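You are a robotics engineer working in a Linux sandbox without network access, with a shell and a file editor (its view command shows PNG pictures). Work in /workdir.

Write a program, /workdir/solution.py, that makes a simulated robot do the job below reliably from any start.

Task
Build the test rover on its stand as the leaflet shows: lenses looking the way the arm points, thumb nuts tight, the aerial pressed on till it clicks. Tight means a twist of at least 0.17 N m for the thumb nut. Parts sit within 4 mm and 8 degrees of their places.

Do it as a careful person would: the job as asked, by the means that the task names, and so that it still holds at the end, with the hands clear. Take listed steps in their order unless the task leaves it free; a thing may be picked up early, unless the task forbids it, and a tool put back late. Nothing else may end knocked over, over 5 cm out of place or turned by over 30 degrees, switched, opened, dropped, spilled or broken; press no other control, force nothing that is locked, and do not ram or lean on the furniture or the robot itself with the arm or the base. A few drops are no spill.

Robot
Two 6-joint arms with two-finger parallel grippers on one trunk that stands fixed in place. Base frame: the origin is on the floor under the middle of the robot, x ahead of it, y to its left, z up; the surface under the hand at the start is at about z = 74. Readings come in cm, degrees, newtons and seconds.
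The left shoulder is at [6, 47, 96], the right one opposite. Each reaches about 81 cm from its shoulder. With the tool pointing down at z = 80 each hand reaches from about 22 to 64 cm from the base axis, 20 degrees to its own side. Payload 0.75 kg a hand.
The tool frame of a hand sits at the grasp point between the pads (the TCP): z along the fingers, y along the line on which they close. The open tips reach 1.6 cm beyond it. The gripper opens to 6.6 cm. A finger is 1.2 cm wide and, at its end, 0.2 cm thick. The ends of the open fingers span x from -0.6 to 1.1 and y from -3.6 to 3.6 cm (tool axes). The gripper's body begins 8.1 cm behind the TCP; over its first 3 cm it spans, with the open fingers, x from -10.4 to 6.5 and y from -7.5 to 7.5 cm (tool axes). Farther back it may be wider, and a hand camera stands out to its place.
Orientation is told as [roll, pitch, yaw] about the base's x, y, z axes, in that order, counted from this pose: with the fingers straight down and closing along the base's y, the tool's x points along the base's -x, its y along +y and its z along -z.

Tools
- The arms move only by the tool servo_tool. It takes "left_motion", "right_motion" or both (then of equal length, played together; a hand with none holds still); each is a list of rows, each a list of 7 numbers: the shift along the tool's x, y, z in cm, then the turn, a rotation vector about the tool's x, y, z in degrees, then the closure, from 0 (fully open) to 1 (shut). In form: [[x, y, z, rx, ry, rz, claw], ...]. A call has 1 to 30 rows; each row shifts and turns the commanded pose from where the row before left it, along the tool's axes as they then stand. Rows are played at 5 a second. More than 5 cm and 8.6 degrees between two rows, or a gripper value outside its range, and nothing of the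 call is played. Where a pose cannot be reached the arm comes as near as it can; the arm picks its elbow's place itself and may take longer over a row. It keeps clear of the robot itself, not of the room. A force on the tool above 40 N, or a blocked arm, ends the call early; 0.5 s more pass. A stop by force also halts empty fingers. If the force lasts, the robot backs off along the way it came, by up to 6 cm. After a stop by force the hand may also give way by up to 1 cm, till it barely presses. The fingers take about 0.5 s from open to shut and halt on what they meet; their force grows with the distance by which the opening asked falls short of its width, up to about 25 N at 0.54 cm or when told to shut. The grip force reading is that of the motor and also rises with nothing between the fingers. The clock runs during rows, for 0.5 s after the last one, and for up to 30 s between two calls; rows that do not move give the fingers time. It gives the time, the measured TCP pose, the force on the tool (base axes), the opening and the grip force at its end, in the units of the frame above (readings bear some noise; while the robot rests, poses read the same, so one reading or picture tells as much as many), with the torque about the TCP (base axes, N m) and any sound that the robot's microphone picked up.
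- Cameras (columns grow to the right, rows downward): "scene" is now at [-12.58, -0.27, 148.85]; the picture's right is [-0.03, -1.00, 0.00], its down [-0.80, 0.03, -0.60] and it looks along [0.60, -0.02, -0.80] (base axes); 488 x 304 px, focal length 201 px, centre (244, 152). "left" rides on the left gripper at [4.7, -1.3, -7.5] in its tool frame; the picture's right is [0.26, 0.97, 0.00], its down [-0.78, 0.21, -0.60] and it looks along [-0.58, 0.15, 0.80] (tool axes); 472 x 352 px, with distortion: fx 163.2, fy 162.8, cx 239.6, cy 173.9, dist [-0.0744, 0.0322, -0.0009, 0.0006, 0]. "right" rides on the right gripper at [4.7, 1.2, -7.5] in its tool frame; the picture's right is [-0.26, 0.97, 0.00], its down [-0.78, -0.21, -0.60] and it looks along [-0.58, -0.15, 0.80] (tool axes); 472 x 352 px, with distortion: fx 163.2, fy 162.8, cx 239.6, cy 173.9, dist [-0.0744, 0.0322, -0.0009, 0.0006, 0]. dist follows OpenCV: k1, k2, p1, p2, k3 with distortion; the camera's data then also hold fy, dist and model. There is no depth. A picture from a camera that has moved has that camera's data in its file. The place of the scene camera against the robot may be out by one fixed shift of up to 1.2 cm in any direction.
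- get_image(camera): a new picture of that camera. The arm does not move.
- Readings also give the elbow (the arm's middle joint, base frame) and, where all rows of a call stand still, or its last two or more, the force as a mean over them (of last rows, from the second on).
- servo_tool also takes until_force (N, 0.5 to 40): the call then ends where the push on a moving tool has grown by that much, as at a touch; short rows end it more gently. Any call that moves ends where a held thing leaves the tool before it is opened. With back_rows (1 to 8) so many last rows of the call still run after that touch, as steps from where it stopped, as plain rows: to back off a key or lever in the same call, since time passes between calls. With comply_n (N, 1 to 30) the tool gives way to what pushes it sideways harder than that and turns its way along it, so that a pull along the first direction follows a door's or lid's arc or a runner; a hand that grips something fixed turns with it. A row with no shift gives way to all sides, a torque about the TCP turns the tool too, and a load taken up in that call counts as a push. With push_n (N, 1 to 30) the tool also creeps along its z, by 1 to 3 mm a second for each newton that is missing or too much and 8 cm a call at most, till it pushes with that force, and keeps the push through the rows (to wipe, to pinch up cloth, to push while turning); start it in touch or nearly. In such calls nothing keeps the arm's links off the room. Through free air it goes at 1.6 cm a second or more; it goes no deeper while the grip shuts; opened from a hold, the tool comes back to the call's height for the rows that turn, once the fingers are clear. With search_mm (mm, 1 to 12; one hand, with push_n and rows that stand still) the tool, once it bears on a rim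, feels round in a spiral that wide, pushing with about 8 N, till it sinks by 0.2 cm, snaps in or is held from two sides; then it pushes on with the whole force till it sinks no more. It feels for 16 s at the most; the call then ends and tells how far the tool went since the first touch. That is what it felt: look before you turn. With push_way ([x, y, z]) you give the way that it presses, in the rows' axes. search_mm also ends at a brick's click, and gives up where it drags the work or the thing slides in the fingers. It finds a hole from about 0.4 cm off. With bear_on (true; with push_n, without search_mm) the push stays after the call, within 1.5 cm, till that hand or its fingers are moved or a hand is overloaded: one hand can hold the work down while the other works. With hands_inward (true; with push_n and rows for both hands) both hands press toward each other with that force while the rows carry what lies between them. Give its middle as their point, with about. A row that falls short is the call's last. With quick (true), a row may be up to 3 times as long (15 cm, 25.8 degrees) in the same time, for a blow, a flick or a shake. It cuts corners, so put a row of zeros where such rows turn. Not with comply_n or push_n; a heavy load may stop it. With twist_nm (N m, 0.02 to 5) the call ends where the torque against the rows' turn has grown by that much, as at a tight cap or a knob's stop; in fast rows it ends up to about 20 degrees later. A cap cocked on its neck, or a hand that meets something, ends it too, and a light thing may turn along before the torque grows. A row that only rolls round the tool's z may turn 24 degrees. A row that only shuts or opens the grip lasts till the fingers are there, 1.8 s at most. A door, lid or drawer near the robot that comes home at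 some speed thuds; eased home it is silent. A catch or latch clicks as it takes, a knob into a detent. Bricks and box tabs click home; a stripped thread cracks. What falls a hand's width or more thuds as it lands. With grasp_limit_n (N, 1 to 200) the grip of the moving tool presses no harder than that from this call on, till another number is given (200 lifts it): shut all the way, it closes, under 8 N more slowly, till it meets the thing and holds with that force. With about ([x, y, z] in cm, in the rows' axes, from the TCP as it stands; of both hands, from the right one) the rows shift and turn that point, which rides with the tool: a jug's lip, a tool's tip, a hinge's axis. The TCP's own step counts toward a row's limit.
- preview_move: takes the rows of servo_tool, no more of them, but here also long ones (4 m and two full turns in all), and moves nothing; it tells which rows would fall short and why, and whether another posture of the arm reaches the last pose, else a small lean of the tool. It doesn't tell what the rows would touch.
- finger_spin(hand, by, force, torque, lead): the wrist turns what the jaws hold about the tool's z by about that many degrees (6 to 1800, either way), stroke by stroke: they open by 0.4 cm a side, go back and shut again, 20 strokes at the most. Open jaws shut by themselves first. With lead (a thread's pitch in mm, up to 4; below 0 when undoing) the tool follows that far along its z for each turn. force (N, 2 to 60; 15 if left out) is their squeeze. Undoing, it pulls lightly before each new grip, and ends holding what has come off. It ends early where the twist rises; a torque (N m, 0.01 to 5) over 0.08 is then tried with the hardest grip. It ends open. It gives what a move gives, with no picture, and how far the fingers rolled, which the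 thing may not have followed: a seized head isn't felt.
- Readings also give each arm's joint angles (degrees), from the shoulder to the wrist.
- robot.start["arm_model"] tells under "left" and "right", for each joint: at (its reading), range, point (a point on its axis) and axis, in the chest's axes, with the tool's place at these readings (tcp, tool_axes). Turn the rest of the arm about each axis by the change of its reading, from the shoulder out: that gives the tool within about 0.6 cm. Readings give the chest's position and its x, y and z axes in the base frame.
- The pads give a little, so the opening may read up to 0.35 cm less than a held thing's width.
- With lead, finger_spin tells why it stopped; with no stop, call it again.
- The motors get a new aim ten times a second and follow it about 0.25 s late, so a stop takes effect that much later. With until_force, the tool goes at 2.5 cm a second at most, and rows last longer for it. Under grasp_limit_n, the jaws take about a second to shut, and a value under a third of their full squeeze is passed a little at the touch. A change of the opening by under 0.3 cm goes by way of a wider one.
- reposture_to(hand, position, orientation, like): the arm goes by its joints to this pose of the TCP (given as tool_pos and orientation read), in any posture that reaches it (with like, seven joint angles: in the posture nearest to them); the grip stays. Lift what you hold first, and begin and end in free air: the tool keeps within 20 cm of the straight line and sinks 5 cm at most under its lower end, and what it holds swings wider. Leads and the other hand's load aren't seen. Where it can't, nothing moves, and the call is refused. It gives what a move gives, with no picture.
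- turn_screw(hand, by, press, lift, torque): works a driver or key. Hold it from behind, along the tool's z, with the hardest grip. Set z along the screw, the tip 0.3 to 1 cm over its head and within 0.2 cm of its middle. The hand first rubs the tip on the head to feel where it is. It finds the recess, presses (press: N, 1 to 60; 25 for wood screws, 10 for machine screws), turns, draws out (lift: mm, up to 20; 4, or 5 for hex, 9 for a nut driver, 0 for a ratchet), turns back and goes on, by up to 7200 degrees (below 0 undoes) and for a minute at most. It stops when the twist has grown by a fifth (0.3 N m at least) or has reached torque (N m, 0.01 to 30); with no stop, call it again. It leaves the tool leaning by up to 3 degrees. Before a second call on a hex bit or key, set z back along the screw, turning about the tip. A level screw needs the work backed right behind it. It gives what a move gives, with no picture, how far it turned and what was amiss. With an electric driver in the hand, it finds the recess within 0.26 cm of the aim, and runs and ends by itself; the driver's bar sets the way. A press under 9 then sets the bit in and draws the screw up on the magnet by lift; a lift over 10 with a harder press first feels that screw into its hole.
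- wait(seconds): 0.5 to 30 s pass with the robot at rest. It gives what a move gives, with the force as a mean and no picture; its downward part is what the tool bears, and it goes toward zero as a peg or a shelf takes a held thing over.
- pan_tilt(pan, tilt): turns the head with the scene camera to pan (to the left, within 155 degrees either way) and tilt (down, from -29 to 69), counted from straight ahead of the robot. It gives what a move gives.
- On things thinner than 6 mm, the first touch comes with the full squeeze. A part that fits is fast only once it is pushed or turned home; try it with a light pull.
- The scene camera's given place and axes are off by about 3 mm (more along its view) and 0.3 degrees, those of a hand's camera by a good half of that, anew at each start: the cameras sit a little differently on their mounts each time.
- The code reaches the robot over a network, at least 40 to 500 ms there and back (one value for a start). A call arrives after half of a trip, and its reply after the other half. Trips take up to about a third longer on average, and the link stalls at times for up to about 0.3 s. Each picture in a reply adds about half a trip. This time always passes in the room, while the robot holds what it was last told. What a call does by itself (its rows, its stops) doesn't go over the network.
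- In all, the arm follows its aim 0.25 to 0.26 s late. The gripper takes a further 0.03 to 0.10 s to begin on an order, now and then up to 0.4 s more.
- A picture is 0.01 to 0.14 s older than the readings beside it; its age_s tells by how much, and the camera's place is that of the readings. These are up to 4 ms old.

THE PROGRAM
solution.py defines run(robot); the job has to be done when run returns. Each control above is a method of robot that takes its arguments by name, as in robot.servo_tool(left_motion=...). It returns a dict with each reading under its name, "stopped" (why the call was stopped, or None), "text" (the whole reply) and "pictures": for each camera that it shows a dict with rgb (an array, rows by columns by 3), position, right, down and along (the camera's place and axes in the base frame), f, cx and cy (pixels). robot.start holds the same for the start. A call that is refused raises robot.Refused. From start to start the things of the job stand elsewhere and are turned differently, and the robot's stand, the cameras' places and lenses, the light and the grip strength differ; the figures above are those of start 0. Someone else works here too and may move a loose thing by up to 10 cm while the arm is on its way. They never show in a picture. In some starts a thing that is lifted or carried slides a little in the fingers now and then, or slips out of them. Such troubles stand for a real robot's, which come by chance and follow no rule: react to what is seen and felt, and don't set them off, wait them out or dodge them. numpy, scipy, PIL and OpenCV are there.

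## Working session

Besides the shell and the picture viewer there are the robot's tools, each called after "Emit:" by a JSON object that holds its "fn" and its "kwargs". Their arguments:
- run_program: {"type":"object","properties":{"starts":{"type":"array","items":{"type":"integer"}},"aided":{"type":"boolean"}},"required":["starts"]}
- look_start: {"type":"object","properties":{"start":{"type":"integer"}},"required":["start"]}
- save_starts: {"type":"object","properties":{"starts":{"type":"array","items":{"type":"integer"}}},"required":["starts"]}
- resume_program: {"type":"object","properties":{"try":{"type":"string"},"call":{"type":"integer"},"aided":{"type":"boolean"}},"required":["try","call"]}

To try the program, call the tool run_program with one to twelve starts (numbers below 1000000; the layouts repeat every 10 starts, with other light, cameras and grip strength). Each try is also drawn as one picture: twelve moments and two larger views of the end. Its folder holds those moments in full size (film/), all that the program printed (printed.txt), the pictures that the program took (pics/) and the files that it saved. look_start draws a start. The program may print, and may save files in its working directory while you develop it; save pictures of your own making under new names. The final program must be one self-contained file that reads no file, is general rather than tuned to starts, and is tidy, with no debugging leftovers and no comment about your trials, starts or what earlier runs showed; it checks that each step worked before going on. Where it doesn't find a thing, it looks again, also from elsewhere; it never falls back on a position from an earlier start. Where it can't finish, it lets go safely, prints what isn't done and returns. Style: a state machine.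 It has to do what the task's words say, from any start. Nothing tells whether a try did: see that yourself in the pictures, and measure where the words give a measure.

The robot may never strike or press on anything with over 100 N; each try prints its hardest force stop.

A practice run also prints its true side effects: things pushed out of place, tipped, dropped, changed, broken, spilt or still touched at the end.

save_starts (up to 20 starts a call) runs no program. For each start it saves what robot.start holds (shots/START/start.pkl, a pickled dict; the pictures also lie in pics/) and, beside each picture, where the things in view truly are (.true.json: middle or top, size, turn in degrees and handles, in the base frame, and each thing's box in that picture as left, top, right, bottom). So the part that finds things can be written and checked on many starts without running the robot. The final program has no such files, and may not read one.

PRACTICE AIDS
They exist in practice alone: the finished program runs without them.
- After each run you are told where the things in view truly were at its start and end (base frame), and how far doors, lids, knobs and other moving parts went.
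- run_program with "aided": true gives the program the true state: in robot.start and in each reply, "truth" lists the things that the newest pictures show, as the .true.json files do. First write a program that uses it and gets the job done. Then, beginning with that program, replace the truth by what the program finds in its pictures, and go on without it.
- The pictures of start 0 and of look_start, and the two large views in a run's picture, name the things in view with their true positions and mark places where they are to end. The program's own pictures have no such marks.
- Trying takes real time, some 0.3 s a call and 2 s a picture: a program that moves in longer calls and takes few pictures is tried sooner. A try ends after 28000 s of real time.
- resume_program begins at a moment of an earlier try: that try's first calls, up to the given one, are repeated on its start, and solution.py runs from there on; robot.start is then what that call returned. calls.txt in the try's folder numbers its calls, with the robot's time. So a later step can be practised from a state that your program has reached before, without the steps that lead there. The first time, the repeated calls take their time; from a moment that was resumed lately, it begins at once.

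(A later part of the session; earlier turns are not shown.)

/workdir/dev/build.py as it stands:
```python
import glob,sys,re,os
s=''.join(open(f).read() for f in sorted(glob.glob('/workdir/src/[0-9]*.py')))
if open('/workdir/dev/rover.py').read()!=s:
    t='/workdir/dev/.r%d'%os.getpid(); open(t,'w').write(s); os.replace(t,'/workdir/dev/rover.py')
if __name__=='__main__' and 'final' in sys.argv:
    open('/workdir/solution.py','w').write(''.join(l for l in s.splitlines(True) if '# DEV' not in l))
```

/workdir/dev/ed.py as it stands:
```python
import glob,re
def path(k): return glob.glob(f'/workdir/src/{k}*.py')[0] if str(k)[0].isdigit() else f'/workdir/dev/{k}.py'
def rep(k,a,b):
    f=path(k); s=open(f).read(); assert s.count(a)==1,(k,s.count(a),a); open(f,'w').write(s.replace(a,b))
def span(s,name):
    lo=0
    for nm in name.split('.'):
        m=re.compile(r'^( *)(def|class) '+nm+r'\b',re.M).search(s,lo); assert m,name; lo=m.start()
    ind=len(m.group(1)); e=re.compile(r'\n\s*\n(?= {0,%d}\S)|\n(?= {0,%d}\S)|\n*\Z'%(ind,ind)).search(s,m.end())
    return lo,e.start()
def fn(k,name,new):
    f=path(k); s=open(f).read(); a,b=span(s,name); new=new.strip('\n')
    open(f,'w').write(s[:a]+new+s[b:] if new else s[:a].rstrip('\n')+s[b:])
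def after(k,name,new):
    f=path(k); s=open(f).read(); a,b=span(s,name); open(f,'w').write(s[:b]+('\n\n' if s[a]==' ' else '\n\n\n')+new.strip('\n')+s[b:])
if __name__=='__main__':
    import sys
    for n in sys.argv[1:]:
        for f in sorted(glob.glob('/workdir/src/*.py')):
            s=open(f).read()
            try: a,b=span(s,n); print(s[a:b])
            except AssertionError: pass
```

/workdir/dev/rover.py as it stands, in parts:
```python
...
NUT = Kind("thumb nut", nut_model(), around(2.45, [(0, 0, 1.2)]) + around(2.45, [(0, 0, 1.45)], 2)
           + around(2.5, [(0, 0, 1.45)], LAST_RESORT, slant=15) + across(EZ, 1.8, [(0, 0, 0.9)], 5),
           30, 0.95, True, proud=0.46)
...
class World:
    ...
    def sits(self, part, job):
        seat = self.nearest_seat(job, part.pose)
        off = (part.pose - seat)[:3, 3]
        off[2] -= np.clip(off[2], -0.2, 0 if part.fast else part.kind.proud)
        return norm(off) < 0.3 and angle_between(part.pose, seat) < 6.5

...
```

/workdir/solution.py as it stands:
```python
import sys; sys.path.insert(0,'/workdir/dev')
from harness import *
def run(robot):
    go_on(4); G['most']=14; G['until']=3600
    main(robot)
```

```bash
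cd /workdir/dev; grep -h "SEATED? red" ../runs/03[6-9]*/printed.txt ../runs/04*/printed.txt | cut -c1-100; cat ../src/55_parts.py; grep -n -A12 "def whip_model" ../src/30_models.py; ./l2 041s143 1615 1667
```

```text
[1256 2007s 2255s]   SEATED? red aerial [ 0.8   0.2   0.   -0.01  0.05  0.19]
[1419 2222s 2154s]   SEATED? red aerial [-0.2  -0.6   0.    0.08 -0.05 -0.12]
[1987 2603s 2839s]   SEATED? red aerial [ 2.1   0.2  -0.    0.02  0.14  0.12]
[1582 2483s 2771s]   SEATED? red aerial [-0.1   0.3  -0.    0.01 -0.03  0.09]
[1413 2044s 2284s]   SEATED? red aerial [ 0.6  -0.1  -0.    0.    0.05  0.03]
[1313 1836s 2125s]   SEATED? red aerial [ 0.3  -0.1  -0.    0.03  0.01 -0.08]
[1666 2557s 3351s]   SEATED? red aerial [-1.3   0.2   0.    0.01 -0.05  0.29]
[1511 2403s 3077s]   SEATED? red aerial [ 1.4   0.3  -0.   -0.    0.05  0.25]
[1336 2298s 2864s]   SEATED? red aerial [ 0.8  -0.7   0.    0.05  0.05  0.19]
[1556 2335s 3098s]   SEATED? red aerial [-0.3   0.2  -0.    0.01  0.01  0.14]


# ---------------------------------------------------------------- the parts and the leaflet's steps

# A place where two fingers can hold a part: its middle, the line of closing, its width and a cost.
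Hold = namedtuple("Hold", "point line width cost")
PAD = shift(-0.3, 0, 0)
PLAY = 1.1
# The cost of a hold with the very tips, for where there is no room for any other.
LAST_RESORT = 5.5


def across(line, width, points, cost=0):
    return [Hold(np.array(point, float), line, width, cost) for point in points]


def around(width, points, cost=0, step=15, slant=0):
    lines = (turn(EZ, np.arange(0, 360 if slant else 180, step)) @ turn(EY, slant))[:, :3, 0]
    return [hold for line in lines for hold in across(line, width, points, cost)]


class Kind:
    """A kind of part: how it can be held, the turn that leaves it the same, and how deep it goes in.

    It may stand safely on the mat, have holders, or stay proud of its place till it is driven home.
    """

    def __init__(self, name, solids, holds, same_after, depth, stands=False, homes=(), proud=0):
        self.name, self.shape, self.holds = name, Shape(solids), holds
        self.twins, self.round = turn(EZ, np.arange(0, 360, same_after)), same_after < 90
        self.thinnest = min(hold.width for hold in holds)
        self.depth, self.stands, self.homes, self.proud = depth, stands, list(homes), proud

    def at_home(self, pose):
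        return any(norm((home - pose)[:3, 3]) < 0.5 and pose[2, 2] > 0.99 for home in self.homes)

    @cached_property
    def grips(self):
        """Poses of the tool in the part's frame, with the widths and costs of these grips."""
        poses, widths, costs, alone = [], [], [], [Body(self.name, self.shape, np.eye(4))]

        def touches(tools, width):
            balls = hand_balls(width)
            return clearance(alone, carry(tools, balls[:, :3]), balls[:, 3] * 1.1, 0.5) < 0.05

        for hold, (depth, cost) in itertools.product(self.holds, ((0.2, 0), (0.7, 0.5), (1.2, 1.5))):
            if hold.cost == LAST_RESORT and depth < 1:
                continue
            tilts = np.arange(0, 360, 7.5 if len(self.holds) <= 12 or hold.cost in (0, LAST_RESORT) else 15)
            closing = frame(position=hold.point) @ inverse(upright(hold.line)) @ turn(EX, (90, -90))
            tools = (closing[:, None] @ turn(EY, tilts) @ PAD @ shift(z=-depth)).reshape(-1, 4, 4)
            tools = tools[~touches(tools, hold.width + 0.4)]
            errors = frame(position=[(0.45, 0, 0.2), (-0.35, 0, 0.2)])[:, None]
            tight = touches(tools @ errors, hold.width + 0.4).any(0) | touches(tools, hold.width + PLAY + 0.4)
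            poses += list(tools)
            widths += [hold.width] * len(tools)
            costs += list(hold.cost + cost + 3 * tight)
        return np.array(poses), np.array(widths), np.array(costs, float)


class Part(Body):
    def __init__(self, kind, pose):
        super().__init__(kind.name, kind.shape, pose)
        self.kind, self.job, self.fast, self.shunned = kind, None, not kind.proud, []
        self.misses = self.moves = self.pushes = self.dead_ends = 0
        self.proven = self.reviewed = False


CHASSIS = Kind("chassis", chassis_model(),
               across(EY, 0.3, [(x, y * 4.85, 3.3) for x in (-2.6, 2.6) for y in SIDES])
               + across(EX, 0.3, [(x * 9.85, y * 2.7, 3.3) for x in SIDES for y in SIDES], 4), 360, 1.1, True)
LEG = Kind("wheel leg", leg_model(),
           around(2.15, [(0, -3.9, 1.1)]) + across(EY, 2.15, [(0, -3.9, 1.55)], 2.5) + across(EZ, 2.7, [(0, -4.1, 0.5)], 2)
           + across(EY, 2.7, [(1.6 * x, -3.9, 1.6 * z - 4.8) for x, z, _ in turn(EZ, range(0, 360, 45))[:, :3, 0]], 3),
           360, 2.0, homes=[shift(4 + 0.8 * x, y, 8.27) @ turn(EZ, 90 * x) for x in SIDES for y in (24, 32, 40)])
BATTERY = Kind("battery", battery_model(),
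               across(EY, 3.6, [(0, 0, 1.9)]) + across(EY, 3.6, [(x * 1.9, 0, 2.3) for x in (-1, 0, 1)], 1.5)
               + across(EZ, 2.9, [(x * 1.9, 0, 1.43) for x in (-1, 0, 1)], 2), 180, 0.7, True)
COMPUTER = Kind("computer", computer_model(),
                across(EY, 4.2, [(0, 0, 1.5)]) + across(EX, 5.2, [(0, 0, 1.5)], 1)
                + across(EY, 4.2, [(x * 1.5, 0, 1.9) for x in (-1, 0, 1)], 1.5) + across(EX, 5.2, [(0, 0, 1.9)], 2)
                + across(EZ, 2.9, [(0, 0, 1.43)], 2), 180, 0.7, True)
CORER = Kind("coring arm", arm_model(),
             around(1.8, [(0, -2.1, 1.2)]) + around(1.8, [(0, -6, 1)], 3, 30)
             + across(EZ, 2.85, [(0, -2.1, 0.83)], 1) + across(EX, 1.3, [(0, -0.3, 0.3)], 4)
             + across(EZ, 0.93, [(0, -4.07, 1.28)], 1) + across(EY, 0.96, [(0, 0, -1.45)], 2)
             + across(EZ, 2.44, [(0, 0, -0.69)], 4) + across(EY, 5.66, [(0, -4.05, 1.5)], 3), 360, 1.9,
             homes=shift(-17, -14, 3.14) @ turn(EZ, range(0, 360, 90)))
DECK = Kind("deck", deck_model(),
            across(EX, 2.65, [(0, 0, 1.4)]) + across(EY, 2.3, [(0, 0, 1.4)])
            + across(EZ, 0.35, [(x * 3.6, y * 5.7, 0.19) for x in SIDES for y in SIDES], 6), 360, 1.9, True)
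NUT = Kind("thumb nut", nut_model(), around(2.45, [(0, 0, 1.2)]) + around(2.45, [(0, 0, 1.45)], 2)
           + around(2.5, [(0, 0, 1.45)], LAST_RESORT, slant=15) + across(EZ, 1.8, [(0, 0, 0.9)], 5),
           30, 0.95, True, proud=0.46)
WING = Kind("solar wing", wing_model(),
            across(EX, 3, [(0, 0, 0.9)]) + across(EY, 2.1, [(0, 0, 1.1)], 1)
            + across(EZ, 0.2, [(x * 5.1, y, 0.36) for x in SIDES for y in (-2.3, -4)] + [(0, -6, 0.36)], 5),
            360, 1.4,
            homes=[shift(0.38 * x - 5.3, y, 1.65) @ turn(EZ, 90 * x) for x in SIDES for y in (-24.5, -39)])
MAST = Kind("mast", mast_model(),
            around(1.4, [(0, 0, 4.6)], 0, 30) + around(1.4, [(0, 0, 8.4)], 1, 30)
            + around(1.8, [(0, 0, 10.1)], 3, 45), 90, 1.75, homes=[shift(-17, 16)])
WHIP = Kind("red aerial", whip_model(),
            around(1.55, [(0, 0, 1.1)]) + around(0.4, [(0, 0, 4.5)], 6, 30), 30, 0.65, homes=[shift(-17, -8)], proud=0.25)
DISH = Kind("dish", dish_model(), around(1.35, [(0, 0, 2.5)]) + around(5, [(0, 0, 4.3)], 2, 30), 30, 1.3,
            homes=[shift(-17, -1)])
HEAD = Kind("camera head", head_model(),
            across(EX, 2.8, [(0, 0, 2.7)], 1) + across(EY, 5.4, [(0, 0, 2.3)])
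            + across(EX, 3.6, [(0.4, y * 1.7, 2.3) for y in SIDES], 2)
            + across(EZ, 2, [(0, y * 2, 2.26) for y in SIDES], 3), 360, 1.2, True)

# A part's place: the kind of part that it goes onto (none for the stand), and its pose on that.
Job = namedtuple("Job", "kind onto x y z yaw")
LEAFLET = [
    [Job(CHASSIS, None, *STAND_AT, 4.5, -90)],
    [Job(LEG, CHASSIS, x, y * 5.53, 3.88, 90 + 90 * y) for x in (-7.8, 0, 7.8) for y in SIDES],
    [Job(BATTERY, CHASSIS, -4, 0, 0.4, 0), Job(COMPUTER, CHASSIS, 3.8, 0, 0.4, 0)],
    [Job(CORER, CHASSIS, 10.53, 0, 3.88, 90)],
    [Job(DECK, CHASSIS, 0, 0, 4.49, 0)],
    [Job(NUT, CHASSIS, x * 8.6, 0, 4.87, 0) for x in SIDES],
    [Job(WING, DECK, 0, y * 5.38, 1.78, 90 + 90 * y) for y in SIDES],
    [Job(MAST, DECK, 4.68, -3, 0.4, 0), Job(WHIP, DECK, -4.5, -3.4, 0.4, 0), Job(DISH, DECK, -4.5, 3.02, 0.4, 0)],
    [Job(HEAD, MAST, 0, 0, 10.4, 0)]]
116:def whip_model():
117-    return rod(RED, 0.76, (0, 2.05)) + rod(RED, 0.76, (2.05, 2.65), 0.25) + rod(RED, 0.2, (1, 7.95))
118-
119-
120-def dish_model():
121-    return (rod(METAL, 0.34, (0, 0.4), 0.43) + rod(METAL, 0.43, (0.4, 2)) + rod(GOLD, 0.67, (1.46, 3.9))
122-            + rod(GOLD, 0.84, (3.58, 4.51), 2.48) + rod(GOLD, 2.48, (4.51, 4.61), 2.44) + rod(METAL, 0.28, (4.5, 4.72)))
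123-
124-
125-def head_model():
126-    solids = box(WHITE, 1.39, 2.68, (1.33, 3.3)) + walls(WHITE, 0.86, 0.86, 0.35, (0, 1.5))
127-    for side in SIDES:
128-        solids += put(shift(0, side * 1.7, 2.37) @ turn(EY, 90), rod(BLACK, 0.73, (1, 2.19)))
1615 look 417 left .89 c.2 .07 .95/92 m[-1.2 -1.5 -.1 -.04 .01 -.01] 
1615 SEATED? dish [-.9 -1. -0. .08 -.09 -.04]
1615 route 3.1 (1.1s) [('left', 1.55, 'SEAT', 'tilt 15')]
1615 PICK red aerial (-4.5, -3.4)
1618 look 418 left .80 c.1 .06 .99/15 m[-0. -.1 -0. -.02 .01 0.] 
1620 approach l err [-.2 -.2 -.3 -.04 -.01 -.02]
1621 look 419 left .81 c.1 .03 .94/25 m[.1 .3 0. .01 .02 -0.] 
1624 approach l err [-.2 -.3 -.2 .04 -.09 .18]
1627 draw l .2 2 [-.02 .14 .39] F[1 -1 -3]
1629 look 420 left .81 c.1 .01 .93/40 m[.6 -.2 -.3 .15 -.07 .13] 
1629 route 1.3 (1.0s) [('left', 1.48, 'SEAT', 'tilt 15')]
1629 FIT red aerial (-4.5, -3.4)
1631 look 421 left .92 c.0 .05 .81/39 m[.2 .1 -0. .05 .05 .09] 
1633 approach l err [-.3 -.1 -0. .02 .01 .12]
1635 look 422 left .90 c.1 .02 .86/39 m[.3 .2 -0. .05 .07 .07] 
1636 look 423 right .91 c.0 .05 .03/7 m[0. -0. -0. 0. -.01 .01] 
1642 sink l to 0,0 : (218) -2,19,161 27,-12,162 16,-3,100 29,-26,91 38,-36,88 35,-35,91 lag .98/0.90 [-1.2 -1.4 -.3]
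1643 look 424 left .90 c.1 .05 .85/39 m[-.3 .4 .1 -.02 -.05 .02] 
1644 look 425 right .91 c.1 .03 .67/6 m[0. 0. -0. .01 0. 0.] 
1654 TEXT ['heard: snap']
1654 sink l to 0,10 : (184) 2,-4,192 5,12,140 14,12,115 7,19,90 9,23,63 9,24,34 16,18,12 16,20,0 lag .42/0.90 [-.2 -.2 .1]
1655 look 426 left .91 c.0 .05 .89/39 m[-.1 .2 0. -.01 -.03 .04] 
1656 look 427 right .90 c.0 .01 .39/3 m[-0. .1 0. .02 .02 -0.] 
1658 sink l to 0,10 : (1) 16,20,1 15,21,4 lag 1.28/1.05 [-.8 -.5 .3]
1659 look 428 left .91 c.0 .05 .85/38 m[.4 .8 -.2 .03 -.04 .02] 
1660 look 429 right .91 c.1 .03 .37/3 m[-0. 0. -0. .01 .02 -0.] 
1660 CLICK red aerial (-4.5, -3.4)
1661 press 3 F[5 -6 6] seat[-.7 .1 0. .13 .21 .28]
1661 CHECK red aerial (-4.5, -3.4)
1666 look 430 left .89 c.0 .02 .93/12 m[-.7 .1 0. -.13 -.22 -0.] 
1666 SEATED? red aerial [-1.3 .2 0. .01 -.05 .29]
1666 INSPECT mast (4.68, -3)
```

```bash
cd /workdir/dev; cat > e_.py <<'E'
from ed import *
rep('60',"0 if part.fast else part.kind.proud","0 if part.fast and part.kind is NUT else part.kind.proud")
E
./py e_.py; ./py build.py; ./l2 041s143 1505 1600 travel | cut -c1-170
```

```text
1507 look 378 left .87 c.1 .04 .96/92 m[-.8 -3.6 -.2 .11 -.04 .11] 
1507 PLAN dish (-4.5, 3.02)
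1507 route .4 (0.0s) [('left', 4.77, 'SEAT', 'tilt 34')]
1507 FIT dish (-4.5, 3.02)
1510 look 379 left .86 c.1 .05 .60/80 m[-2.6 -2.9 1.6 -.05 -.08 .01] 
1510 in_hand False [0. 0. 0. 0. 0. 0.] [.64 .52 .62 .61 .41]
1512 approach l err [0. -.1 0. .09 .03 -.03]
1514 look 380 left .88 c.1 .04 .59/84 m[-2.2 -3.6 .7 .05 -.09 .05] 
1515 look 381 right .91 c.3 .02 .38/21 m[.1 -.1 -0. .01 .01 -.01] 
1515 in_hand False [0. 0. 0. 0. 0. 0.] [.61 .64 .58 .58 .55]
1520 sink l to 0,0 : (268) -3,9,229 -2,8,191 -7,-12,107 -6,-15,114 -15,-1,51 lag .00/0.90 [-.2 .3 -0.]
1521 look 382 left .90 c.0 .03 .59/89 m[-.9 .9 .3 -.09 -.02 -0.] 
1522 look 383 right .91 c.0 .03 .24/20 m[.3 -.8 -.1 .02 .03 .04] 
1522 in_hand True [2.9 29.1 6.5 -.69 .09 0.] [.54 .56 .56 .65 .6]
1523 look 384 left .91 c.0 .02 .81/59 m[-1.1 1. .9 -.08 -.1 0.] 
1524 look 385 right .90 c.0 .01 .21/25 m[-.7 .5 .8 -.02 -.03 .04] 
1524 TROUBLE it has turned in the fingers in ['fit', 'lower', 'watch']
1524 RECOVER dish (-4.5, 3.02)
1526 look 386 left .89 c.2 .09 .83/55 m[.6 -.8 -.4 -.06 .05 -.04] 
1527 look 387 right .94 c.1 .04 .06/2 m[-0. -.1 -0. -.01 .02 -.01] 
1527 PLAN dish (-4.5, 3.02)
1527 route 1.5 (0.1s) [('left', 4.68, 'SEAT', 'tilt 58')]
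1527 FIT dish (-4.5, 3.02)
1531 look 388 left .85 c.0 .09 .83/63 m[-.7 .8 .2 -.06 -.09 0.] 
1533 approach l err [.1 -.2 0. .03 -.01 .03]
1535 look 389 left .86 c.0 .02 .79/55 m[-.3 .3 0. -0. -.01 -.03] 
1536 look 390 right .91 c.1 .10 .62/14 m[1.6 -.3 .3 .02 .1 .12] 
1543 sink l to 0,0 : (281) -4,-5,258 11,4,213 13,9,170 -9,-2,131 0,-15,114 0,-5,83 0,-5,54 lag .01/0.90 [-0. .2 .3]
1544 look 391 left .87 c.1 .03 .76/52 m[-.2 -.3 -.2 -.02 -.04 -0.] 
1545 look 392 right .89 c.1 .01 .38/23 m[.4 -2. -.2 .11 .02 -0.] 
1545 in_hand False [0. 0. 0. 0. 0. 0.] [.65 .46 .6 .58 .56]
1548 sink l to 0,0 : (46) 13,-4,14 13,-9,-30 13,-6,-66 lag .15/1.05 [.1 -2.2 -.2]
1549 look 393 left .89 c.1 .02 .80/54 m[-1. .6 -.1 -.04 -.04 -.04] 
1550 look 394 right .88 c.1 .02 .45/29 m[-1. -1.5 -.6 .09 -.06 -.06] 
1550 in_hand False [0. 0. 0. 0. 0. 0.] [.67 .58 .66 .68 .67]
1550 CHECK dish (-4.5, 3.02)
1555 look 395 left .84 c.1 .11 .19/70 m[1.8 .8 .1 .13 -.02 .07] 
1557 look 396 left .82 c.3 .18 .27/80 m[1. 2.2 0. .08 -.15 -.18] 
1559 look 397 left .77 c.2 .09 .29/41 m[-.3 .9 0. .01 -.07 -.16] 
1561 look 398 left .86 c.2 .12
1563 look 399 left .89 c.1 .12
1565 look 400 left .83 c.1 .02
1565 admit dish [.5 2. 10.4] .91 up .43
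1565 TROUBLE it does not sit in ['check', 'verify']
1565 RECOVER dish (-4.5, 3.02)
1565 CHOOSE dish (-4.5, 3.02)
1565 INSPECT dish (-4.5, 3.02)
1567 look 401 left .88 c.1 .05
1569 look 402 left .84 c.1 .06
1571 look 403 left .89 c.2 .10
1571 admit dish [.5 2. 10.4] .92 up .43
1571 PLAN dish (-4.5, 3.02)
1571 route inf (0.6s) []
1571 TROUBLE no way to bring it there in ['plan']
1571 RECOVER dish (-4.5, 3.02)
1571 CHOOSE dish (-4.5, 3.02)
1571 INSPECT dish (-4.5, 3.02)
1573 look 404 left .88 c.1 .04
1575 look 405 left .86 c.1 .06
1577 look 406 left .85 c.1 .09
1577 admit dish [.5 2. 10.4] .90 up .44
1577 PLAN dish (-4.5, 3.02)
1577 route 8.9 (0.1s) [('left', 5.0, 'SEAT', 'tilt 45')]
1577 PICK dish (-4.5, 3.02)
1581 look 407 left .92 c.1 .02 .87/69 m[-.4 -.8 -.4 .01 .03 .03] 
1583 approach l err [.2 .3 -.1 .05 .05 -.09]
1584 look 408 left .91 c.1 .02 .78/76 m[-.3 -.4 .1 -.06 .02 .13] 
1587 approach l err [-.4 0. -0. .11 -.07 .04]
1590 look 409 left .93 c.1 .01 .96/70 m[.8 1.1 1.4 -.04 .04 .02] 
1590 PLAN dish (-4.5, 3.02)
1590 route .7 (0.0s) [('left', 4.79, 'SEAT', 'tilt 43')]
1590 FIT dish (-4.5, 3.02)
1592 look 410 left .90 c.1 .03 .98/76 m[-1.1 -.8 .3 .05 -.06 .04] 
1594 approach l err [.1 -.1 -0. .07 -.02 -.01]
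1596 look 411 left .90 c.1 .06 .97/80 m[-.1 -.1 .1 0. -.04 -.03] 
1597 look 412 right .93 c.3 .06 .87/23 m[1.1 1.5 -.3 -.04 .04 .01] 
```

```bash
cd /workdir/dev; ./l2 041s143 395 460 travel | cut -c1-170
```

```text
398 sink r to 0,0 : (322) -10,-10,236 1,-14,200 9,2,173 9,2,172 3,2,144 6,-5,115 lag .27/0.31 [.1 -.5 .1]
399 look 114 right .89 c.1 .06 .77/42 m[1.1 .4 -1.2 .12 .14 .01] 
400 look 115 left .89 c.0 .03 .60/19 m[-1.2 .7 -.1 -.07 -.12 .05] 
402 sink r to 0,0 : (122) 18,-2,87 23,1,63 lag .51/0.47 [.4 .2 -1.2]
403 wiggle () F[2 0 3] seat[0. .4 -1.1 .25 -.12 .33]
404 look 116 right .90 c.1 .08 .77/43 m[.1 1.3 -1.6 .1 .1 .02] 
405 look 117 left .87 c.0 .02 .49/16 m[0. -.1 -.1 .02 -.02 0.] 
411 sink r to 0,0 : (50) 43,0,56 47,-1,36 49,-4,18 57,-7,-12 lag .58/0.49 [.9 -1.9 -0.]
412 look 118 right .89 c.1 .10 .67/50 m[2.3 -2.2 -2.5 .18 .24 .11] 
413 look 119 left .88 c.0 .02 .43/14 m[-.4 .2 -0. -0. -.06 -0.] 
413 in_hand True [.2 23.4 3.7 .21 .11 -.04] [.63 .62 .8 .48 .56]
414 look 120 right .92 c.0 .04 .87/37 m[-.1 -0. .5 .12 -.05 .04] 
415 look 121 left .89 c.0 .02 .64/7 m[0. 0. -0. 0. -.01 -0.] 
415 TROUBLE it has turned in the fingers in ['fit', 'lower', 'push_home', 'watch']
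415 RECOVER wheel leg (7.8, 5.53)
417 look 122 right .89 c.2 .11 .76/36 m[2. -1. -.6 .08 .07 -.22] 
418 look 123 left .89 c.1 .06 .60/33 m[1.1 -.7 -.6 .06 .14 -.01] 
418 in_hand False [0. 0. 0. 0. 0. 0.] [.79 .74 .51 .65 .61]
418 PLAN wheel leg (7.8, 5.53)
418 route 25.0 (0.6s) [('right', 2.05, 'AIR', 'tilt 75'), ('left', 2.7, 'AIR', 'tilt 45'), ('right', 2.15, 'SEAT', 'tilt 30')]
418 HAND_OVER wheel leg (7.8, 5.53)
422 look 124 right .86 c.2 .07 .70/43 m[-.7 -.5 -.3 .08 .02 .07] 
425 look 125 left .83 c.3 .11 .22/5 m[-0. .1 -.2 .02 -.01 -0.] 
425 TROUBLE the part is not where it was in ['hand_over', 'take']
425 RECOVER wheel leg (7.8, 5.53)
426 look 126 right .88 c.1 .03 .76/43 m[-.5 1.2 .9 -.05 -.02 -.08] 
427 look 127 left .81 c.1 .01 .11/9 m[-.2 .2 .2 -.01 .02 -.01] 
427 PLAN wheel leg (7.8, 5.53)
427 route 25.0 (1.3s) [('right', 2.05, 'AIR', 'tilt 76'), ('left', 2.7, 'AIR', 'tilt 45'), ('right', 2.15, 'SEAT', 'tilt 30')]
427 HAND_OVER wheel leg (7.8, 5.53)
430 look 128 right .87 c.1 .01 .82/46 m[-2. 1.2 .1 -.03 -.03 -.14] 
432 look 129 left .80 c.2 .08 .13/31 m[.2 .3 -0. -.17 .01 .03] 
432 TROUBLE the part is not where it was in ['hand_over', 'take']
432 RECOVER wheel leg (7.8, 5.53)
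433 look 130 right .88 c.1 .02 .88/47 m[.4 .4 1.1 .07 .02 -.02] 
434 look 131 left .80 c.0 .01 .16/39 m[.2 0. .3 -.05 .05 .01] 
434 in_hand False [0. 0. 0. 0. 0. 0.] [.88 .43 .55 .48 .55]
434 PLAN wheel leg (7.8, 5.53)
434 route 29.0 (1.0s) [('right', 2.05, 'REST', 'tilt 40'), ('right', 2.15, 'SEAT', 'tilt 45')]
434 SET_DOWN wheel leg (7.8, 5.53)
439 look 132 right .84 c.2 .07 .63/25 m[.8 .1 .3 .06 .05 -.05] 
439 in_hand False [0. 0. 0. 0. 0. 0.] [.58 .44 .32 .45 .48]
442 approach r err [.4 -.4 .2 .09 .17 .17]
443 look 133 right .81 c.2 .04 .66/27 m[.1 1.4 1.2 .07 .08 -.11] 
443 in_hand False [0. 0. 0. 0. 0. 0.] [.66 .24 .6 .75 .65]
448 sink r to 0,0 : (170) -18,-11,122 -14,-1,64 11,11,46 7,7,21 6,3,6 lag .39/0.30 [.4 -.3 .2]
452 look 134 right .90 c.2 .08 .95/96 m[-1.2 .9 2.7 -.21 .09 -.04] 
452 PLAN wheel leg (7.8, 5.53)
452 route 5.6 (0.0s) [('right', 2.15, 'SEAT', 'tilt 52')]
452 PICK wheel leg (7.8, 5.53)
455 look 135 right .86 c.2 .07 .90/188 m[.4 -.1 .6 .05 -.05 .01] 
457 approach r err [.1 -.1 .2 .01 .05 0.]
458 look 136 right .87 c.1 .05 .88/188 m[-0. 0. -.2 -.01 0. .02] 
```

Emit:
{"fn": "run_program", "kwargs": {"starts": [152,148,157,149]}}

```text
start 152: the program ran to its end; ended at 3299 s after 1761 calls; force stops 0; side effects: none; picture: runs/042_start152/film.png
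truly, at the start (base frame, cm): rover chassis middle [40.4, 28.7, 78.1], turned -132.0 degrees; wheel leg middle [57.8, 41.3, 78.8], turned -177.0 degrees; wheel leg middle [47.7, 11.2, 79.8], turned 93.0 degrees; wheel leg middle [63.0, 9.1, 79.8], turned 167.0 degrees; wheel leg middle [63.2, 33.7, 80.4], turned 90.0 degrees; wheel leg middle [63.2, 25.7, 80.4], turned 90.0 degrees; wheel leg middle [63.2, 17.7, 80.4], turned 90.0 degrees; rover battery middle [36.6, -49.5, 76.5], turned -150.0 degrees; rover computer middle [44.0, -20.1, 76.5], turned -179.0 degrees; rover deck middle [60.5, -40.3, 76.3], turned -90.0 degrees; solar wing middle [47.3, -30.8, 76.7], turned -90.0 degrees; solar wing middle [47.3, -45.3, 76.7], turned -90.0 degrees; camera mast middle [39.0, 9.7, 80.8], turned -90.0 degrees; camera head middle [45.1, -7.4, 76.7], turned 86.0 degrees; dish aerial middle [34.8, -7.0, 77.3], turned 42.0 degrees; coring arm middle [35.7, -26.6, 75.9], turned -31.0 degrees
truly, at the end (base frame, cm): rover chassis middle [55.2, -7.0, 82.6], turned -89.0 degrees; wheel leg middle [47.2, 1.3, 80.5], turned -89.0 degrees; wheel leg middle [63.3, -14.0, 80.5], turned 91.0 degrees; wheel leg middle [47.5, -14.3, 80.5], turned -89.0 degrees; wheel leg middle [62.9, 1.7, 80.5], turned 91.0 degrees; wheel leg middle [47.4, -6.5, 80.5], turned -89.0 degrees; rover deck middle [55.3, -6.2, 85.3], turned -88.0 degrees; solar wing middle [46.8, -6.4, 85.8], turned -88.0 degrees; solar wing middle [63.7, -6.0, 85.8], turned 92.0 degrees; camera mast middle [52.4, -11.0, 90.2], turned -179.0 degrees; camera head middle [52.4, -11.3, 96.5], turned -89.0 degrees; dish aerial middle [58.2, -1.6, 86.7], turned 151.0 degrees; coring arm middle [55.5, -20.1, 83.2],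 turned 1.0 degrees; thumb nut middle [55.0, 2.3, 85.3], turned 163.0 degrees; thumb nut middle [55.4, -14.9, 85.3], turned -110.0 degrees; whip aerial middle [51.8, -1.8, 88.4], turned 152.0 degrees

start 148: the program ran to its end; ended at 2105 s after 1372 calls; force stops 0; side effects: none; picture: runs/042_start148/film.png
truly, at the start (base frame, cm): rover chassis middle [37.0, 30.0, 78.1], turned -90.0 degrees; wheel leg middle [40.5, 9.3, 79.8], turned 2.0 degrees; wheel leg middle [51.8, 30.7, 80.4], turned -90.0 degrees; wheel leg middle [51.8, 22.7, 80.4], turned -90.0 degrees; wheel leg middle [47.5, 45.4, 79.8], turned 8.0 degrees; wheel leg middle [58.2, 30.7, 80.4], turned 90.0 degrees; wheel leg middle [58.2, 22.7, 80.4], turned 90.0 degrees; rover battery middle [39.5, -9.2, 76.5], turned -80.0 degrees; rover computer middle [29.6, -21.3, 76.5], turned 17.0 degrees; rover deck middle [55.5, -35.3, 76.3], turned -90.0 degrees; solar wing middle [42.3, -25.8, 76.7], turned -90.0 degrees; solar wing middle [42.3, -40.3, 76.7], turned -90.0 degrees; camera mast middle [34.0, 14.7, 80.8], turned -90.0 degrees; camera head middle [31.5, 4.0, 76.7], turned 54.0 degrees; dish aerial middle [40.5, 0.5, 77.3], turned 89.0 degrees; coring arm middle [26.1, -30.1, 74.9], turned -55.0 degrees
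truly, at the end (base frame, cm): rover chassis middle [50.4, -2.5, 82.6], turned -90.0 degrees; wheel leg middle [58.3, -9.6, 80.5], turned 90.0 degrees; wheel leg middle [42.6, 5.9, 80.5], turned -90.0 degrees; wheel leg middle [42.6, -1.9, 80.5], turned -90.0 degrees; wheel leg middle [42.6, -9.7, 80.5], turned -90.0 degrees; wheel leg middle [58.3, 5.9, 80.5], turned 90.0 degrees; rover deck middle [50.4, -1.9, 85.3], turned -90.0 degrees; solar wing middle [41.9, -1.9, 85.8], turned -90.0 degrees; solar wing middle [58.8, -2.0, 85.8], turned 90.0 degrees; camera mast middle [47.4, -6.6, 90.2], turned 0.0 degrees; camera head middle [47.3, -7.1, 96.5], turned -91.0 degrees; dish aerial middle [53.4, 2.5, 86.7], turned 93.0 degrees; coring arm middle [50.4, -15.6, 83.2], turned 0.0 degrees; thumb nut middle [50.4, 6.7, 85.3], turned 103.0 degrees; thumb nut middle [50.4, -10.5, 85.3], turned 142.0 degrees; whip aerial middle [47.0, 2.6, 88.4], turned 30.0 degrees

start 157: the program ran to its end; ended at 2001 s after 1465 calls; force stops 1, the hardest at 40 N; side effects: rover nut1 on the floor; picture: runs/042_start157/film.png
truly, at the start (base frame, cm): rover chassis middle [39.5, 19.6, 78.1], turned -129.0 degrees; wheel leg middle [56.8, 23.7, 80.4], turned -90.0 degrees; wheel leg middle [56.8, 15.7, 80.4], turned -90.0 degrees; wheel leg middle [47.6, -0.3, 79.8], turned 13.0 degrees; wheel leg middle [63.2, 23.7, 80.4], turned 90.0 degrees; wheel leg middle [63.2, 15.7, 80.4], turned 90.0 degrees; wheel leg middle [63.2, 7.7, 80.4], turned 90.0 degrees; rover battery middle [34.0, -64.1, 76.2], turned 79.0 degrees; rover computer middle [37.4, -41.1, 76.5], turned -13.0 degrees; rover deck middle [60.5, -50.3, 76.3], turned -90.0 degrees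; solar wing middle [47.3, -40.8, 76.7], turned -90.0 degrees; solar wing middle [45.3, -59.5, 76.1], turned 68.0 degrees; camera mast middle [39.0, -0.3, 80.8], turned -90.0 degrees; camera head middle [35.8, -7.6, 76.7], turned 64.0 degrees; dish aerial middle [33.3, -17.3, 76.3], turned 40.0 degrees; coring arm middle [42.6, -20.7, 75.9], turned 95.0 degrees
truly, at the end (base frame, cm): rover chassis middle [55.5, -17.5, 82.6], turned -90.0 degrees; wheel leg middle [47.6, -16.8, 80.5], turned -90.0 degrees; wheel leg middle [47.6, -9.0, 80.5], turned -90.0 degrees; wheel leg middle [47.6, -24.6, 80.5], turned -90.0 degrees; wheel leg middle [63.3, -24.6, 80.5], turned 90.0 degrees; wheel leg middle [63.4, -9.1, 80.5], turned 90.0 degrees; wheel leg middle [63.3, -16.8, 80.5], turned 90.0 degrees; rover deck middle [55.4, -16.8, 85.3], turned -90.0 degrees; solar wing middle [47.0, -16.8, 85.8], turned -90.0 degrees; solar wing middle [63.8, -16.8, 85.8], turned 90.0 degrees; camera mast middle [52.4, -21.5, 90.2], turned 0.0 degrees; camera head middle [52.4, -21.9, 96.5], turned -92.0 degrees; dish aerial middle [58.4, -12.3, 86.7], turned -172.0 degrees; coring arm middle [55.4, -30.6, 83.2], turned 0.0 degrees; thumb nut middle [55.4, -25.4, 85.3], turned -20.0 degrees; whip aerial middle [52.0, -12.3, 88.4], turned 1.0 degrees

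start 149: the program ran to its end; ended at 2505 s after 1771 calls; force stops 0; side effects: none; picture: runs/042_start149/film.png
truly, at the start (base frame, cm): rover chassis middle [39.8, 28.6, 78.1], turned -110.0 degrees; wheel leg middle [56.8, 33.7, 80.4], turned -90.0 degrees; wheel leg middle [56.8, 25.7, 80.4], turned -90.0 degrees; wheel leg middle [56.8, 17.7, 80.4], turned -90.0 degrees; wheel leg middle [63.2, 33.7, 80.4], turned 90.0 degrees; wheel leg middle [63.2, 25.7, 80.4], turned 90.0 degrees; wheel leg middle [55.9, 42.0, 78.8], turned -107.0 degrees; rover battery middle [37.9, -51.1, 76.5], turned -42.0 degrees; rover computer middle [33.2, -34.1, 76.3], turned 19.0 degrees; rover deck middle [60.5, -40.3, 76.3], turned -90.0 degrees; solar wing middle [47.3, -30.8, 76.7], turned -90.0 degrees; solar wing middle [47.3, -45.3, 76.7], turned -90.0 degrees; camera mast middle [39.0, 9.7, 80.8], turned -90.0 degrees; camera head middle [45.5, -1.2, 76.7], turned -28.0 degrees; dish aerial middle [32.0, 6.6, 76.3], turned -12.0 degrees; coring arm middle [33.9, -17.7, 76.6], turned -13.0 degrees
truly, at the end (base frame, cm): rover chassis middle [55.5, -7.3, 82.6], turned -90.0 degrees; wheel leg middle [63.4, -14.3, 80.5], turned 90.0 degrees; wheel leg middle [47.6, 1.2, 80.5], turned -90.0 degrees; wheel leg middle [47.6, -6.6, 80.5], turned -90.0 degrees; wheel leg middle [63.3, 1.2, 80.5], turned 90.0 degrees; wheel leg middle [47.6, -14.4, 80.5], turned -90.0 degrees; rover deck middle [55.5, -6.7, 85.3], turned -90.0 degrees; solar wing middle [47.1, -6.7, 85.8], turned -90.0 degrees; solar wing middle [63.9, -6.6, 85.8], turned 90.0 degrees; camera mast middle [52.5, -11.4, 90.2], turned -179.0 degrees; camera head middle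 [52.5, -11.8, 96.5], turned -86.0 degrees; dish aerial middle [58.5, -2.2, 86.7], turned -43.0 degrees; coring arm middle [55.5, -20.3, 83.2], turned 0.0 degrees; thumb nut middle [55.4, 2.0, 85.3], turned 70.0 degrees; thumb nut middle [55.5, -15.2, 85.3], turned 118.0 degrees; whip aerial middle [52.1, -2.2, 88.4], turned 179.0 degrees
```

```bash
cd /workdir/dev; for s in 157 152 148 149; do echo == $s; ./sm 042s$s | grep -v SEATED | cut -c1-200; done
```

```text
== 157
200 TROUBLE it is stuck in ['pick', 'draw']
205 in_hand True [-.9 5.9 -1.1 -.34 .01 .15] [.6 .56 .82 .31 .42]
911 TROUBLE the part is not where it was in ['pick', 'take']
1147 TROUBLE the nut was not seen in ['tighten']
1156 TROUBLE the nut was not seen in ['tighten']
1163 TROUBLE stopped in row 1 (right hand): the force on the tool passed its limit at 40 N (the readings are from after the stop); the commanded pose 
1167 TEXT ['heard: thud, thud, thud']
1334 TEXT ['heard: snap']
1465 END cpu 234
== 152
57 TROUBLE the part is not where it was in ['pick', 'take']
1577 TEXT ['heard: snap']
1761 END cpu 304
== 148
1200 TEXT ['heard: snap']
1372 END cpu 247
== 149
414 in_hand True [-.5 -19.4 -.8 .2 -.01 -.1] [.55 .83 .73 .69 .78]
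416 TROUBLE it has turned in the fingers in ['fit', 'lower', 'push_home', 'watch']
670 in_hand True [-1. -20.7 6.5 .46 -0. -.14] [.46 .93 .64 .63 .84]
672 TROUBLE it has turned in the fingers in ['fit', 'lower', 'watch']
1438 TEXT ['heard: snap']
1723 TROUBLE it does not go in in ['fit', 'lower']
1771 END cpu 275
```

```bash
cd /workdir/dev; ./l2 042s157 1085 1215 'XXX' | cut -c1-170
```

```text
1087 approach r err [0. -0. .1 -.1 -.07 -.02]
1089 STOPPED stopped in row 3 (right hand): the torque grew by the amount asked; the commanded pose is now the measured one
1089 stroke 23 0 46 True [-.12 -.01 -.09] 2.34 [.03, .01, -.21] row 3 (right hand): the torque grew by the amount asked; the commanded pose 
1092 look 258 right .91 c.1 .07 .96/72 m[.1 .2 -.8 -.13 .06 -.64] 
1092 NUT at [.03 -0. -.04] 3258 0 True
1092 CHOOSE thumb nut (8.6, 0)
1092 INSPECT thumb nut (-8.6, 0)
1094 travel right [0 -25 100 0 100 -28] dq [.03 -.49 .56 .08 -.26 -.43]
1095 travel left [-14 42 67 -5 68 -6] dq [.39 -.53 .48 .02 -.13 .37]
1096 look 259 left .90 c.0 .06
1097 travel left [1 52 62 -37 74 24] dq [.29 -.5 .07 .1 .2 -.25]
1098 look 260 left .90 c.1 .02
1098 admit thumb nut [-5.2 49.5 -.1] .94 up 1.00
1098 PLAN thumb nut (-8.6, 0)
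1098 route 6.2 (0.8s) [('left', 2.45, 'SEAT', 'tilt 60')]
1098 PICK thumb nut (-8.6, 0)
1101 travel left [14 41 110 -77 60 -30] dq [.01 -.04 .22 .03 -.03 .08]
1102 look 261 left .97 c.1 .05 1.00/69 m[-0. -0. 0. -.02 -.1 -.13] 
1104 approach l err [-.2 -.1 .3 .06 .03 -.05]
1105 look 262 left .99 c.0 .03 1.00/77 m[.1 -0. -0. -.01 .04 .01] 
1108 approach l err [-.2 -0. .1 .07 .13 -.04]
1111 look 263 left .96 c.1 .09 1.00/38 m[.1 -.6 .1 .06 .04 -.03] 
1111 PLAN thumb nut (-8.6, 0)
1111 route 1.7 (0.2s) [('left', 2.34, 'SEAT', 'tilt 60')]
1111 FIT thumb nut (-8.6, 0)
1112 travel left [-40 58 45 -58 34 -107] dq [.01 -.74 .97 -.66 -.27 .82]
1113 look 264 left .90 c.2 .05 1.02/45 m[0. .3 .2 .01 .05 -.02] 
1115 approach l err [-.1 -.4 .3 .14 .05 .26]
1116 travel right [21 31 76 46 55 11] dq [.02 -.09 -.42 -.17 .26 .21]
1118 look 265 left .92 c.1 .03 1.01/46 m[.2 -.2 -0. .02 .01 .02] 
1119 look 266 right .91 c.2 .03 .94/34 m[.2 .4 .2 -0. .06 .07] 
1126 sink l to 0,0 : (270) 6,3,238 -5,9,169 16,4,143 5,-4,84 11,3,61 11,4,43 8,6,14 lag .14/0.90 [-.3 0. .2]
1127 look 267 left .93 c.1 .06 .98/45 m[.8 -.1 -.1 -.02 0. -.07] 
1128 look 268 right .91 c.0 .04 .91/37 m[.2 .4 .2 -.01 .03 .04] 
1131 sink l to 0,0 : (19) 7,9,10 10,7,9 12,4,10 lag 1.31/1.05 [-.1 .4 .3]
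1132 look 269 left .93 c.1 .06 .97/45 m[.8 -.2 -.2 -.04 .01 -.02] 
1133 look 270 right .90 c.0 .03 .89/34 m[.3 .1 .1 -0. .05 .05] 
1133 CHECK thumb nut (-8.6, 0)
1135 travel right [0 -25 100 0 100 12] dq [0. -.37 .63 -.06 -.46 -.24]
1138 look 271 left .89 c.3 .17 .98/75 m[-.9 -.3 0. .05 -.07 -.13] 
1138 SEATED? thumb nut [.3 -0. 0. .04 -.09 .56]
1138 CHOOSE thumb nut (-8.6, 0)
1138 TIGHTEN thumb nut (-8.6, 0)
1139 travel left [0 -25 100 0 100 -85] dq [-.15 -.35 -.1 -.17 .35 -.28]
1141 travel right [29 64 21 30 87 -77] dq [-.86 -1.1 -2.05 -.24 .59 .92]
1142 look 272 right none c.0 .00
1143 travel right [50 38 54 -24 72 -130] dq [-0. .27 .09 -.15 -.15 .26]
1145 look 273 right .94 c.1 .05 .97/59 m[-.2 -.2 .2 -.06 .03 -0.] 
1146 travel right [34 26 70 8 58 -129] dq [.08 .06 .09 0. -.18 -.14]
1147 look 274 right .94 c.1 .08 .97/47 m[.3 0. .1 -.03 .01 .15] 
1147 TROUBLE the nut was not seen in ['tighten']
1147 RECOVER thumb nut (-8.6, 0)
1147 CHOOSE thumb nut (-8.6, 0)
1147 TIGHTEN thumb nut (-8.6, 0)
1149 travel right [29 64 20 30 87 -77] dq [-.17 -1.72 1.47 .63 -.48 -.53]
1150 look 275 right none c.0 .00
1151 travel right [47 40 48 -16 76 -136] dq [-.11 .49 -.68 .07 .34 .2]
1153 look 276 right .95 c.0 .09 .99/56 m[.1 -1.6 0. -.01 -.03 .06] 
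1155 travel right [29 33 57 18 70 -135] dq [-.08 .03 .22 .15 -.17 -.15]
1156 look 277 right .94 c.1 .03 .99/44 m[.2 .2 0. .01 0. -.02] 
1156 TROUBLE the nut was not seen in ['tighten']
1156 RECOVER thumb nut (-8.6, 0)
1156 CHOOSE thumb nut (-8.6, 0)
1156 TIGHTEN thumb nut (-8.6, 0)
1158 travel right [29 65 20 30 87 -77] dq [-.23 -1.87 3.73 .17 -1.58 -1.13]
1159 look 278 right .93 c.6 .33 .93/65 m[-1.1 1.3 -0. .11 .06 .02] 
1162 approach r err [-.1 .3 .1 -.09 -.07 -.05]
1163 STOPPED stopped in row 1 (right hand): the force on the tool passed its limit at 40 N (the readings are from after the stop); the comma
1163 TROUBLE stopped in row 1 (right hand): the force on the tool passed its limit at 40 N (the readings are from after the stop); the comma
1163 RECOVER thumb nut (-8.6, 0)
1164 CHOOSE thumb nut (-8.6, 0)
1164 INSPECT solar wing (0, 5.38)
1166 travel right [-24 38 65 7 96 -30] dq [-.1 -.24 .67 -.12 -.58 -.29]
1167 TEXT ['heard: thud, thud, thud']
1168 look 279 right .75 c.3 .23
1169 travel right [4 37 73 -24 94 7] dq [-.23 .12 .02 .02 -.09 -.38]
1170 look 280 right .75 c.2 .06
1170 admit solar wing [-10.7 -43.2 1.] .95 up .95
1170 PLAN solar wing (0, 5.38)
1170 route 5.5 (0.1s) [('right', 3.0, 'SEAT', 'tilt 22')]
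1170 PICK solar wing (0, 5.38)
1171 travel right [-30 11 123 26 38 -24] dq [.12 -.06 .11 -.04 -.14 .18]
1172 look 281 right .89 c.3 .18 .94/385 m[-.3 .7 -.3 -.01 -.12 -.08] 
1174 approach r err [0. -0. -.2 .09 .03 .04]
1175 look 282 right .89 c.0 .03 .93/355 m[-.2 -.1 -.2 .01 -.01 -.01] 
1178 approach r err [-0. -.4 -.2 .16 -.03 .06]
1181 look 283 right .87 c.0 .03 .92/172 m[-.6 -.4 -1.1 -.01 0. -0.] 
1181 PLAN solar wing (0, 5.38)
1181 route 2.5 (0.0s) [('right', 2.87, 'SEAT', 'tilt 22')]
1181 FIT solar wing (0, 5.38)
1182 travel right [32 45 49 -11 66 35] dq [-.01 -.63 .92 .15 -.4 -.14]
1183 look 284 right .95 c.1 .10 .94/156 m[.2 -.4 .4 -.04 .01 .11] 
1185 approach r err [0. .3 -.3 -.07 -.02 -.27]
1186 travel left [-62 42 56 40 36 -110] dq [-.33 -.42 -.2 -.04 .35 -.1]
1188 look 285 right .95 c.1 .06 .94/165 m[-.2 .1 -.2 .04 -.03 -.08] 
1189 look 286 left .81 c.1 .06 .85/123 m[0. .4 .1 .03 .03 -.02] 
1195 sink r to 0,0 : (245) -6,3,157 3,-6,135 2,4,133 3,-2,117 0,-2,83 1,-3,57 lag .37/0.90 [.1 -.3 -.4]
1196 look 287 right .94 c.1 .02 .96/154 m[.1 -.3 -0. -.05 .01 .04] 
1197 look 288 left .81 c.1 .02 .87/79 m[0. .1 -.1 0. .01 -.03] 
1200 sink r to 0,0 : (56) -3,-3,17 1,-4,5 0,-4,10 lag 1.17/1.05 [.5 -1.1 -.3]
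1201 look 289 right .95 c.0 .02 .97/161 m[-0. -.1 .1 -.01 .02 .02] 
1202 look 290 left .81 c.0 .03 .84/81 m[0. 0. -0. -.01 -0. -.03] 
1202 CHECK solar wing (0, 5.38)
1204 travel left [0 -25 100 0 100 -110] dq [-.22 -.24 .22 -.21 .14 -.26]
1207 look 291 right .92 c.1 .04 .97/339 m[-.7 5.6 .1 -.04 -0. -.22] 
1207 SEATED? solar wing [-.2 4.5 -.2 .01 .01 .18]
1207 CHOOSE solar wing (0, 5.38)
1207 PLAN solar wing (0, -5.38)
1207 route 7.0 (0.1s) [('right', 2.1, 'SEAT', 'tilt 0')]
1207 PICK solar wing (0, -5.38)
1209 travel right [8 26 95 1 57 -81] dq [.13 -.16 .3 -.23 -.07 .2]
1210 look 292 right .84 c.1 .03 .91/744 m[-.1 .2 .2 .01 -.01 .03] 
1212 approach r err [.2 -.1 -0. .05 .07 -0.]
1213 look 293 right .86 c.0 .04 .96/662 m[0. -.2 0. -0. .01 .02] 
```

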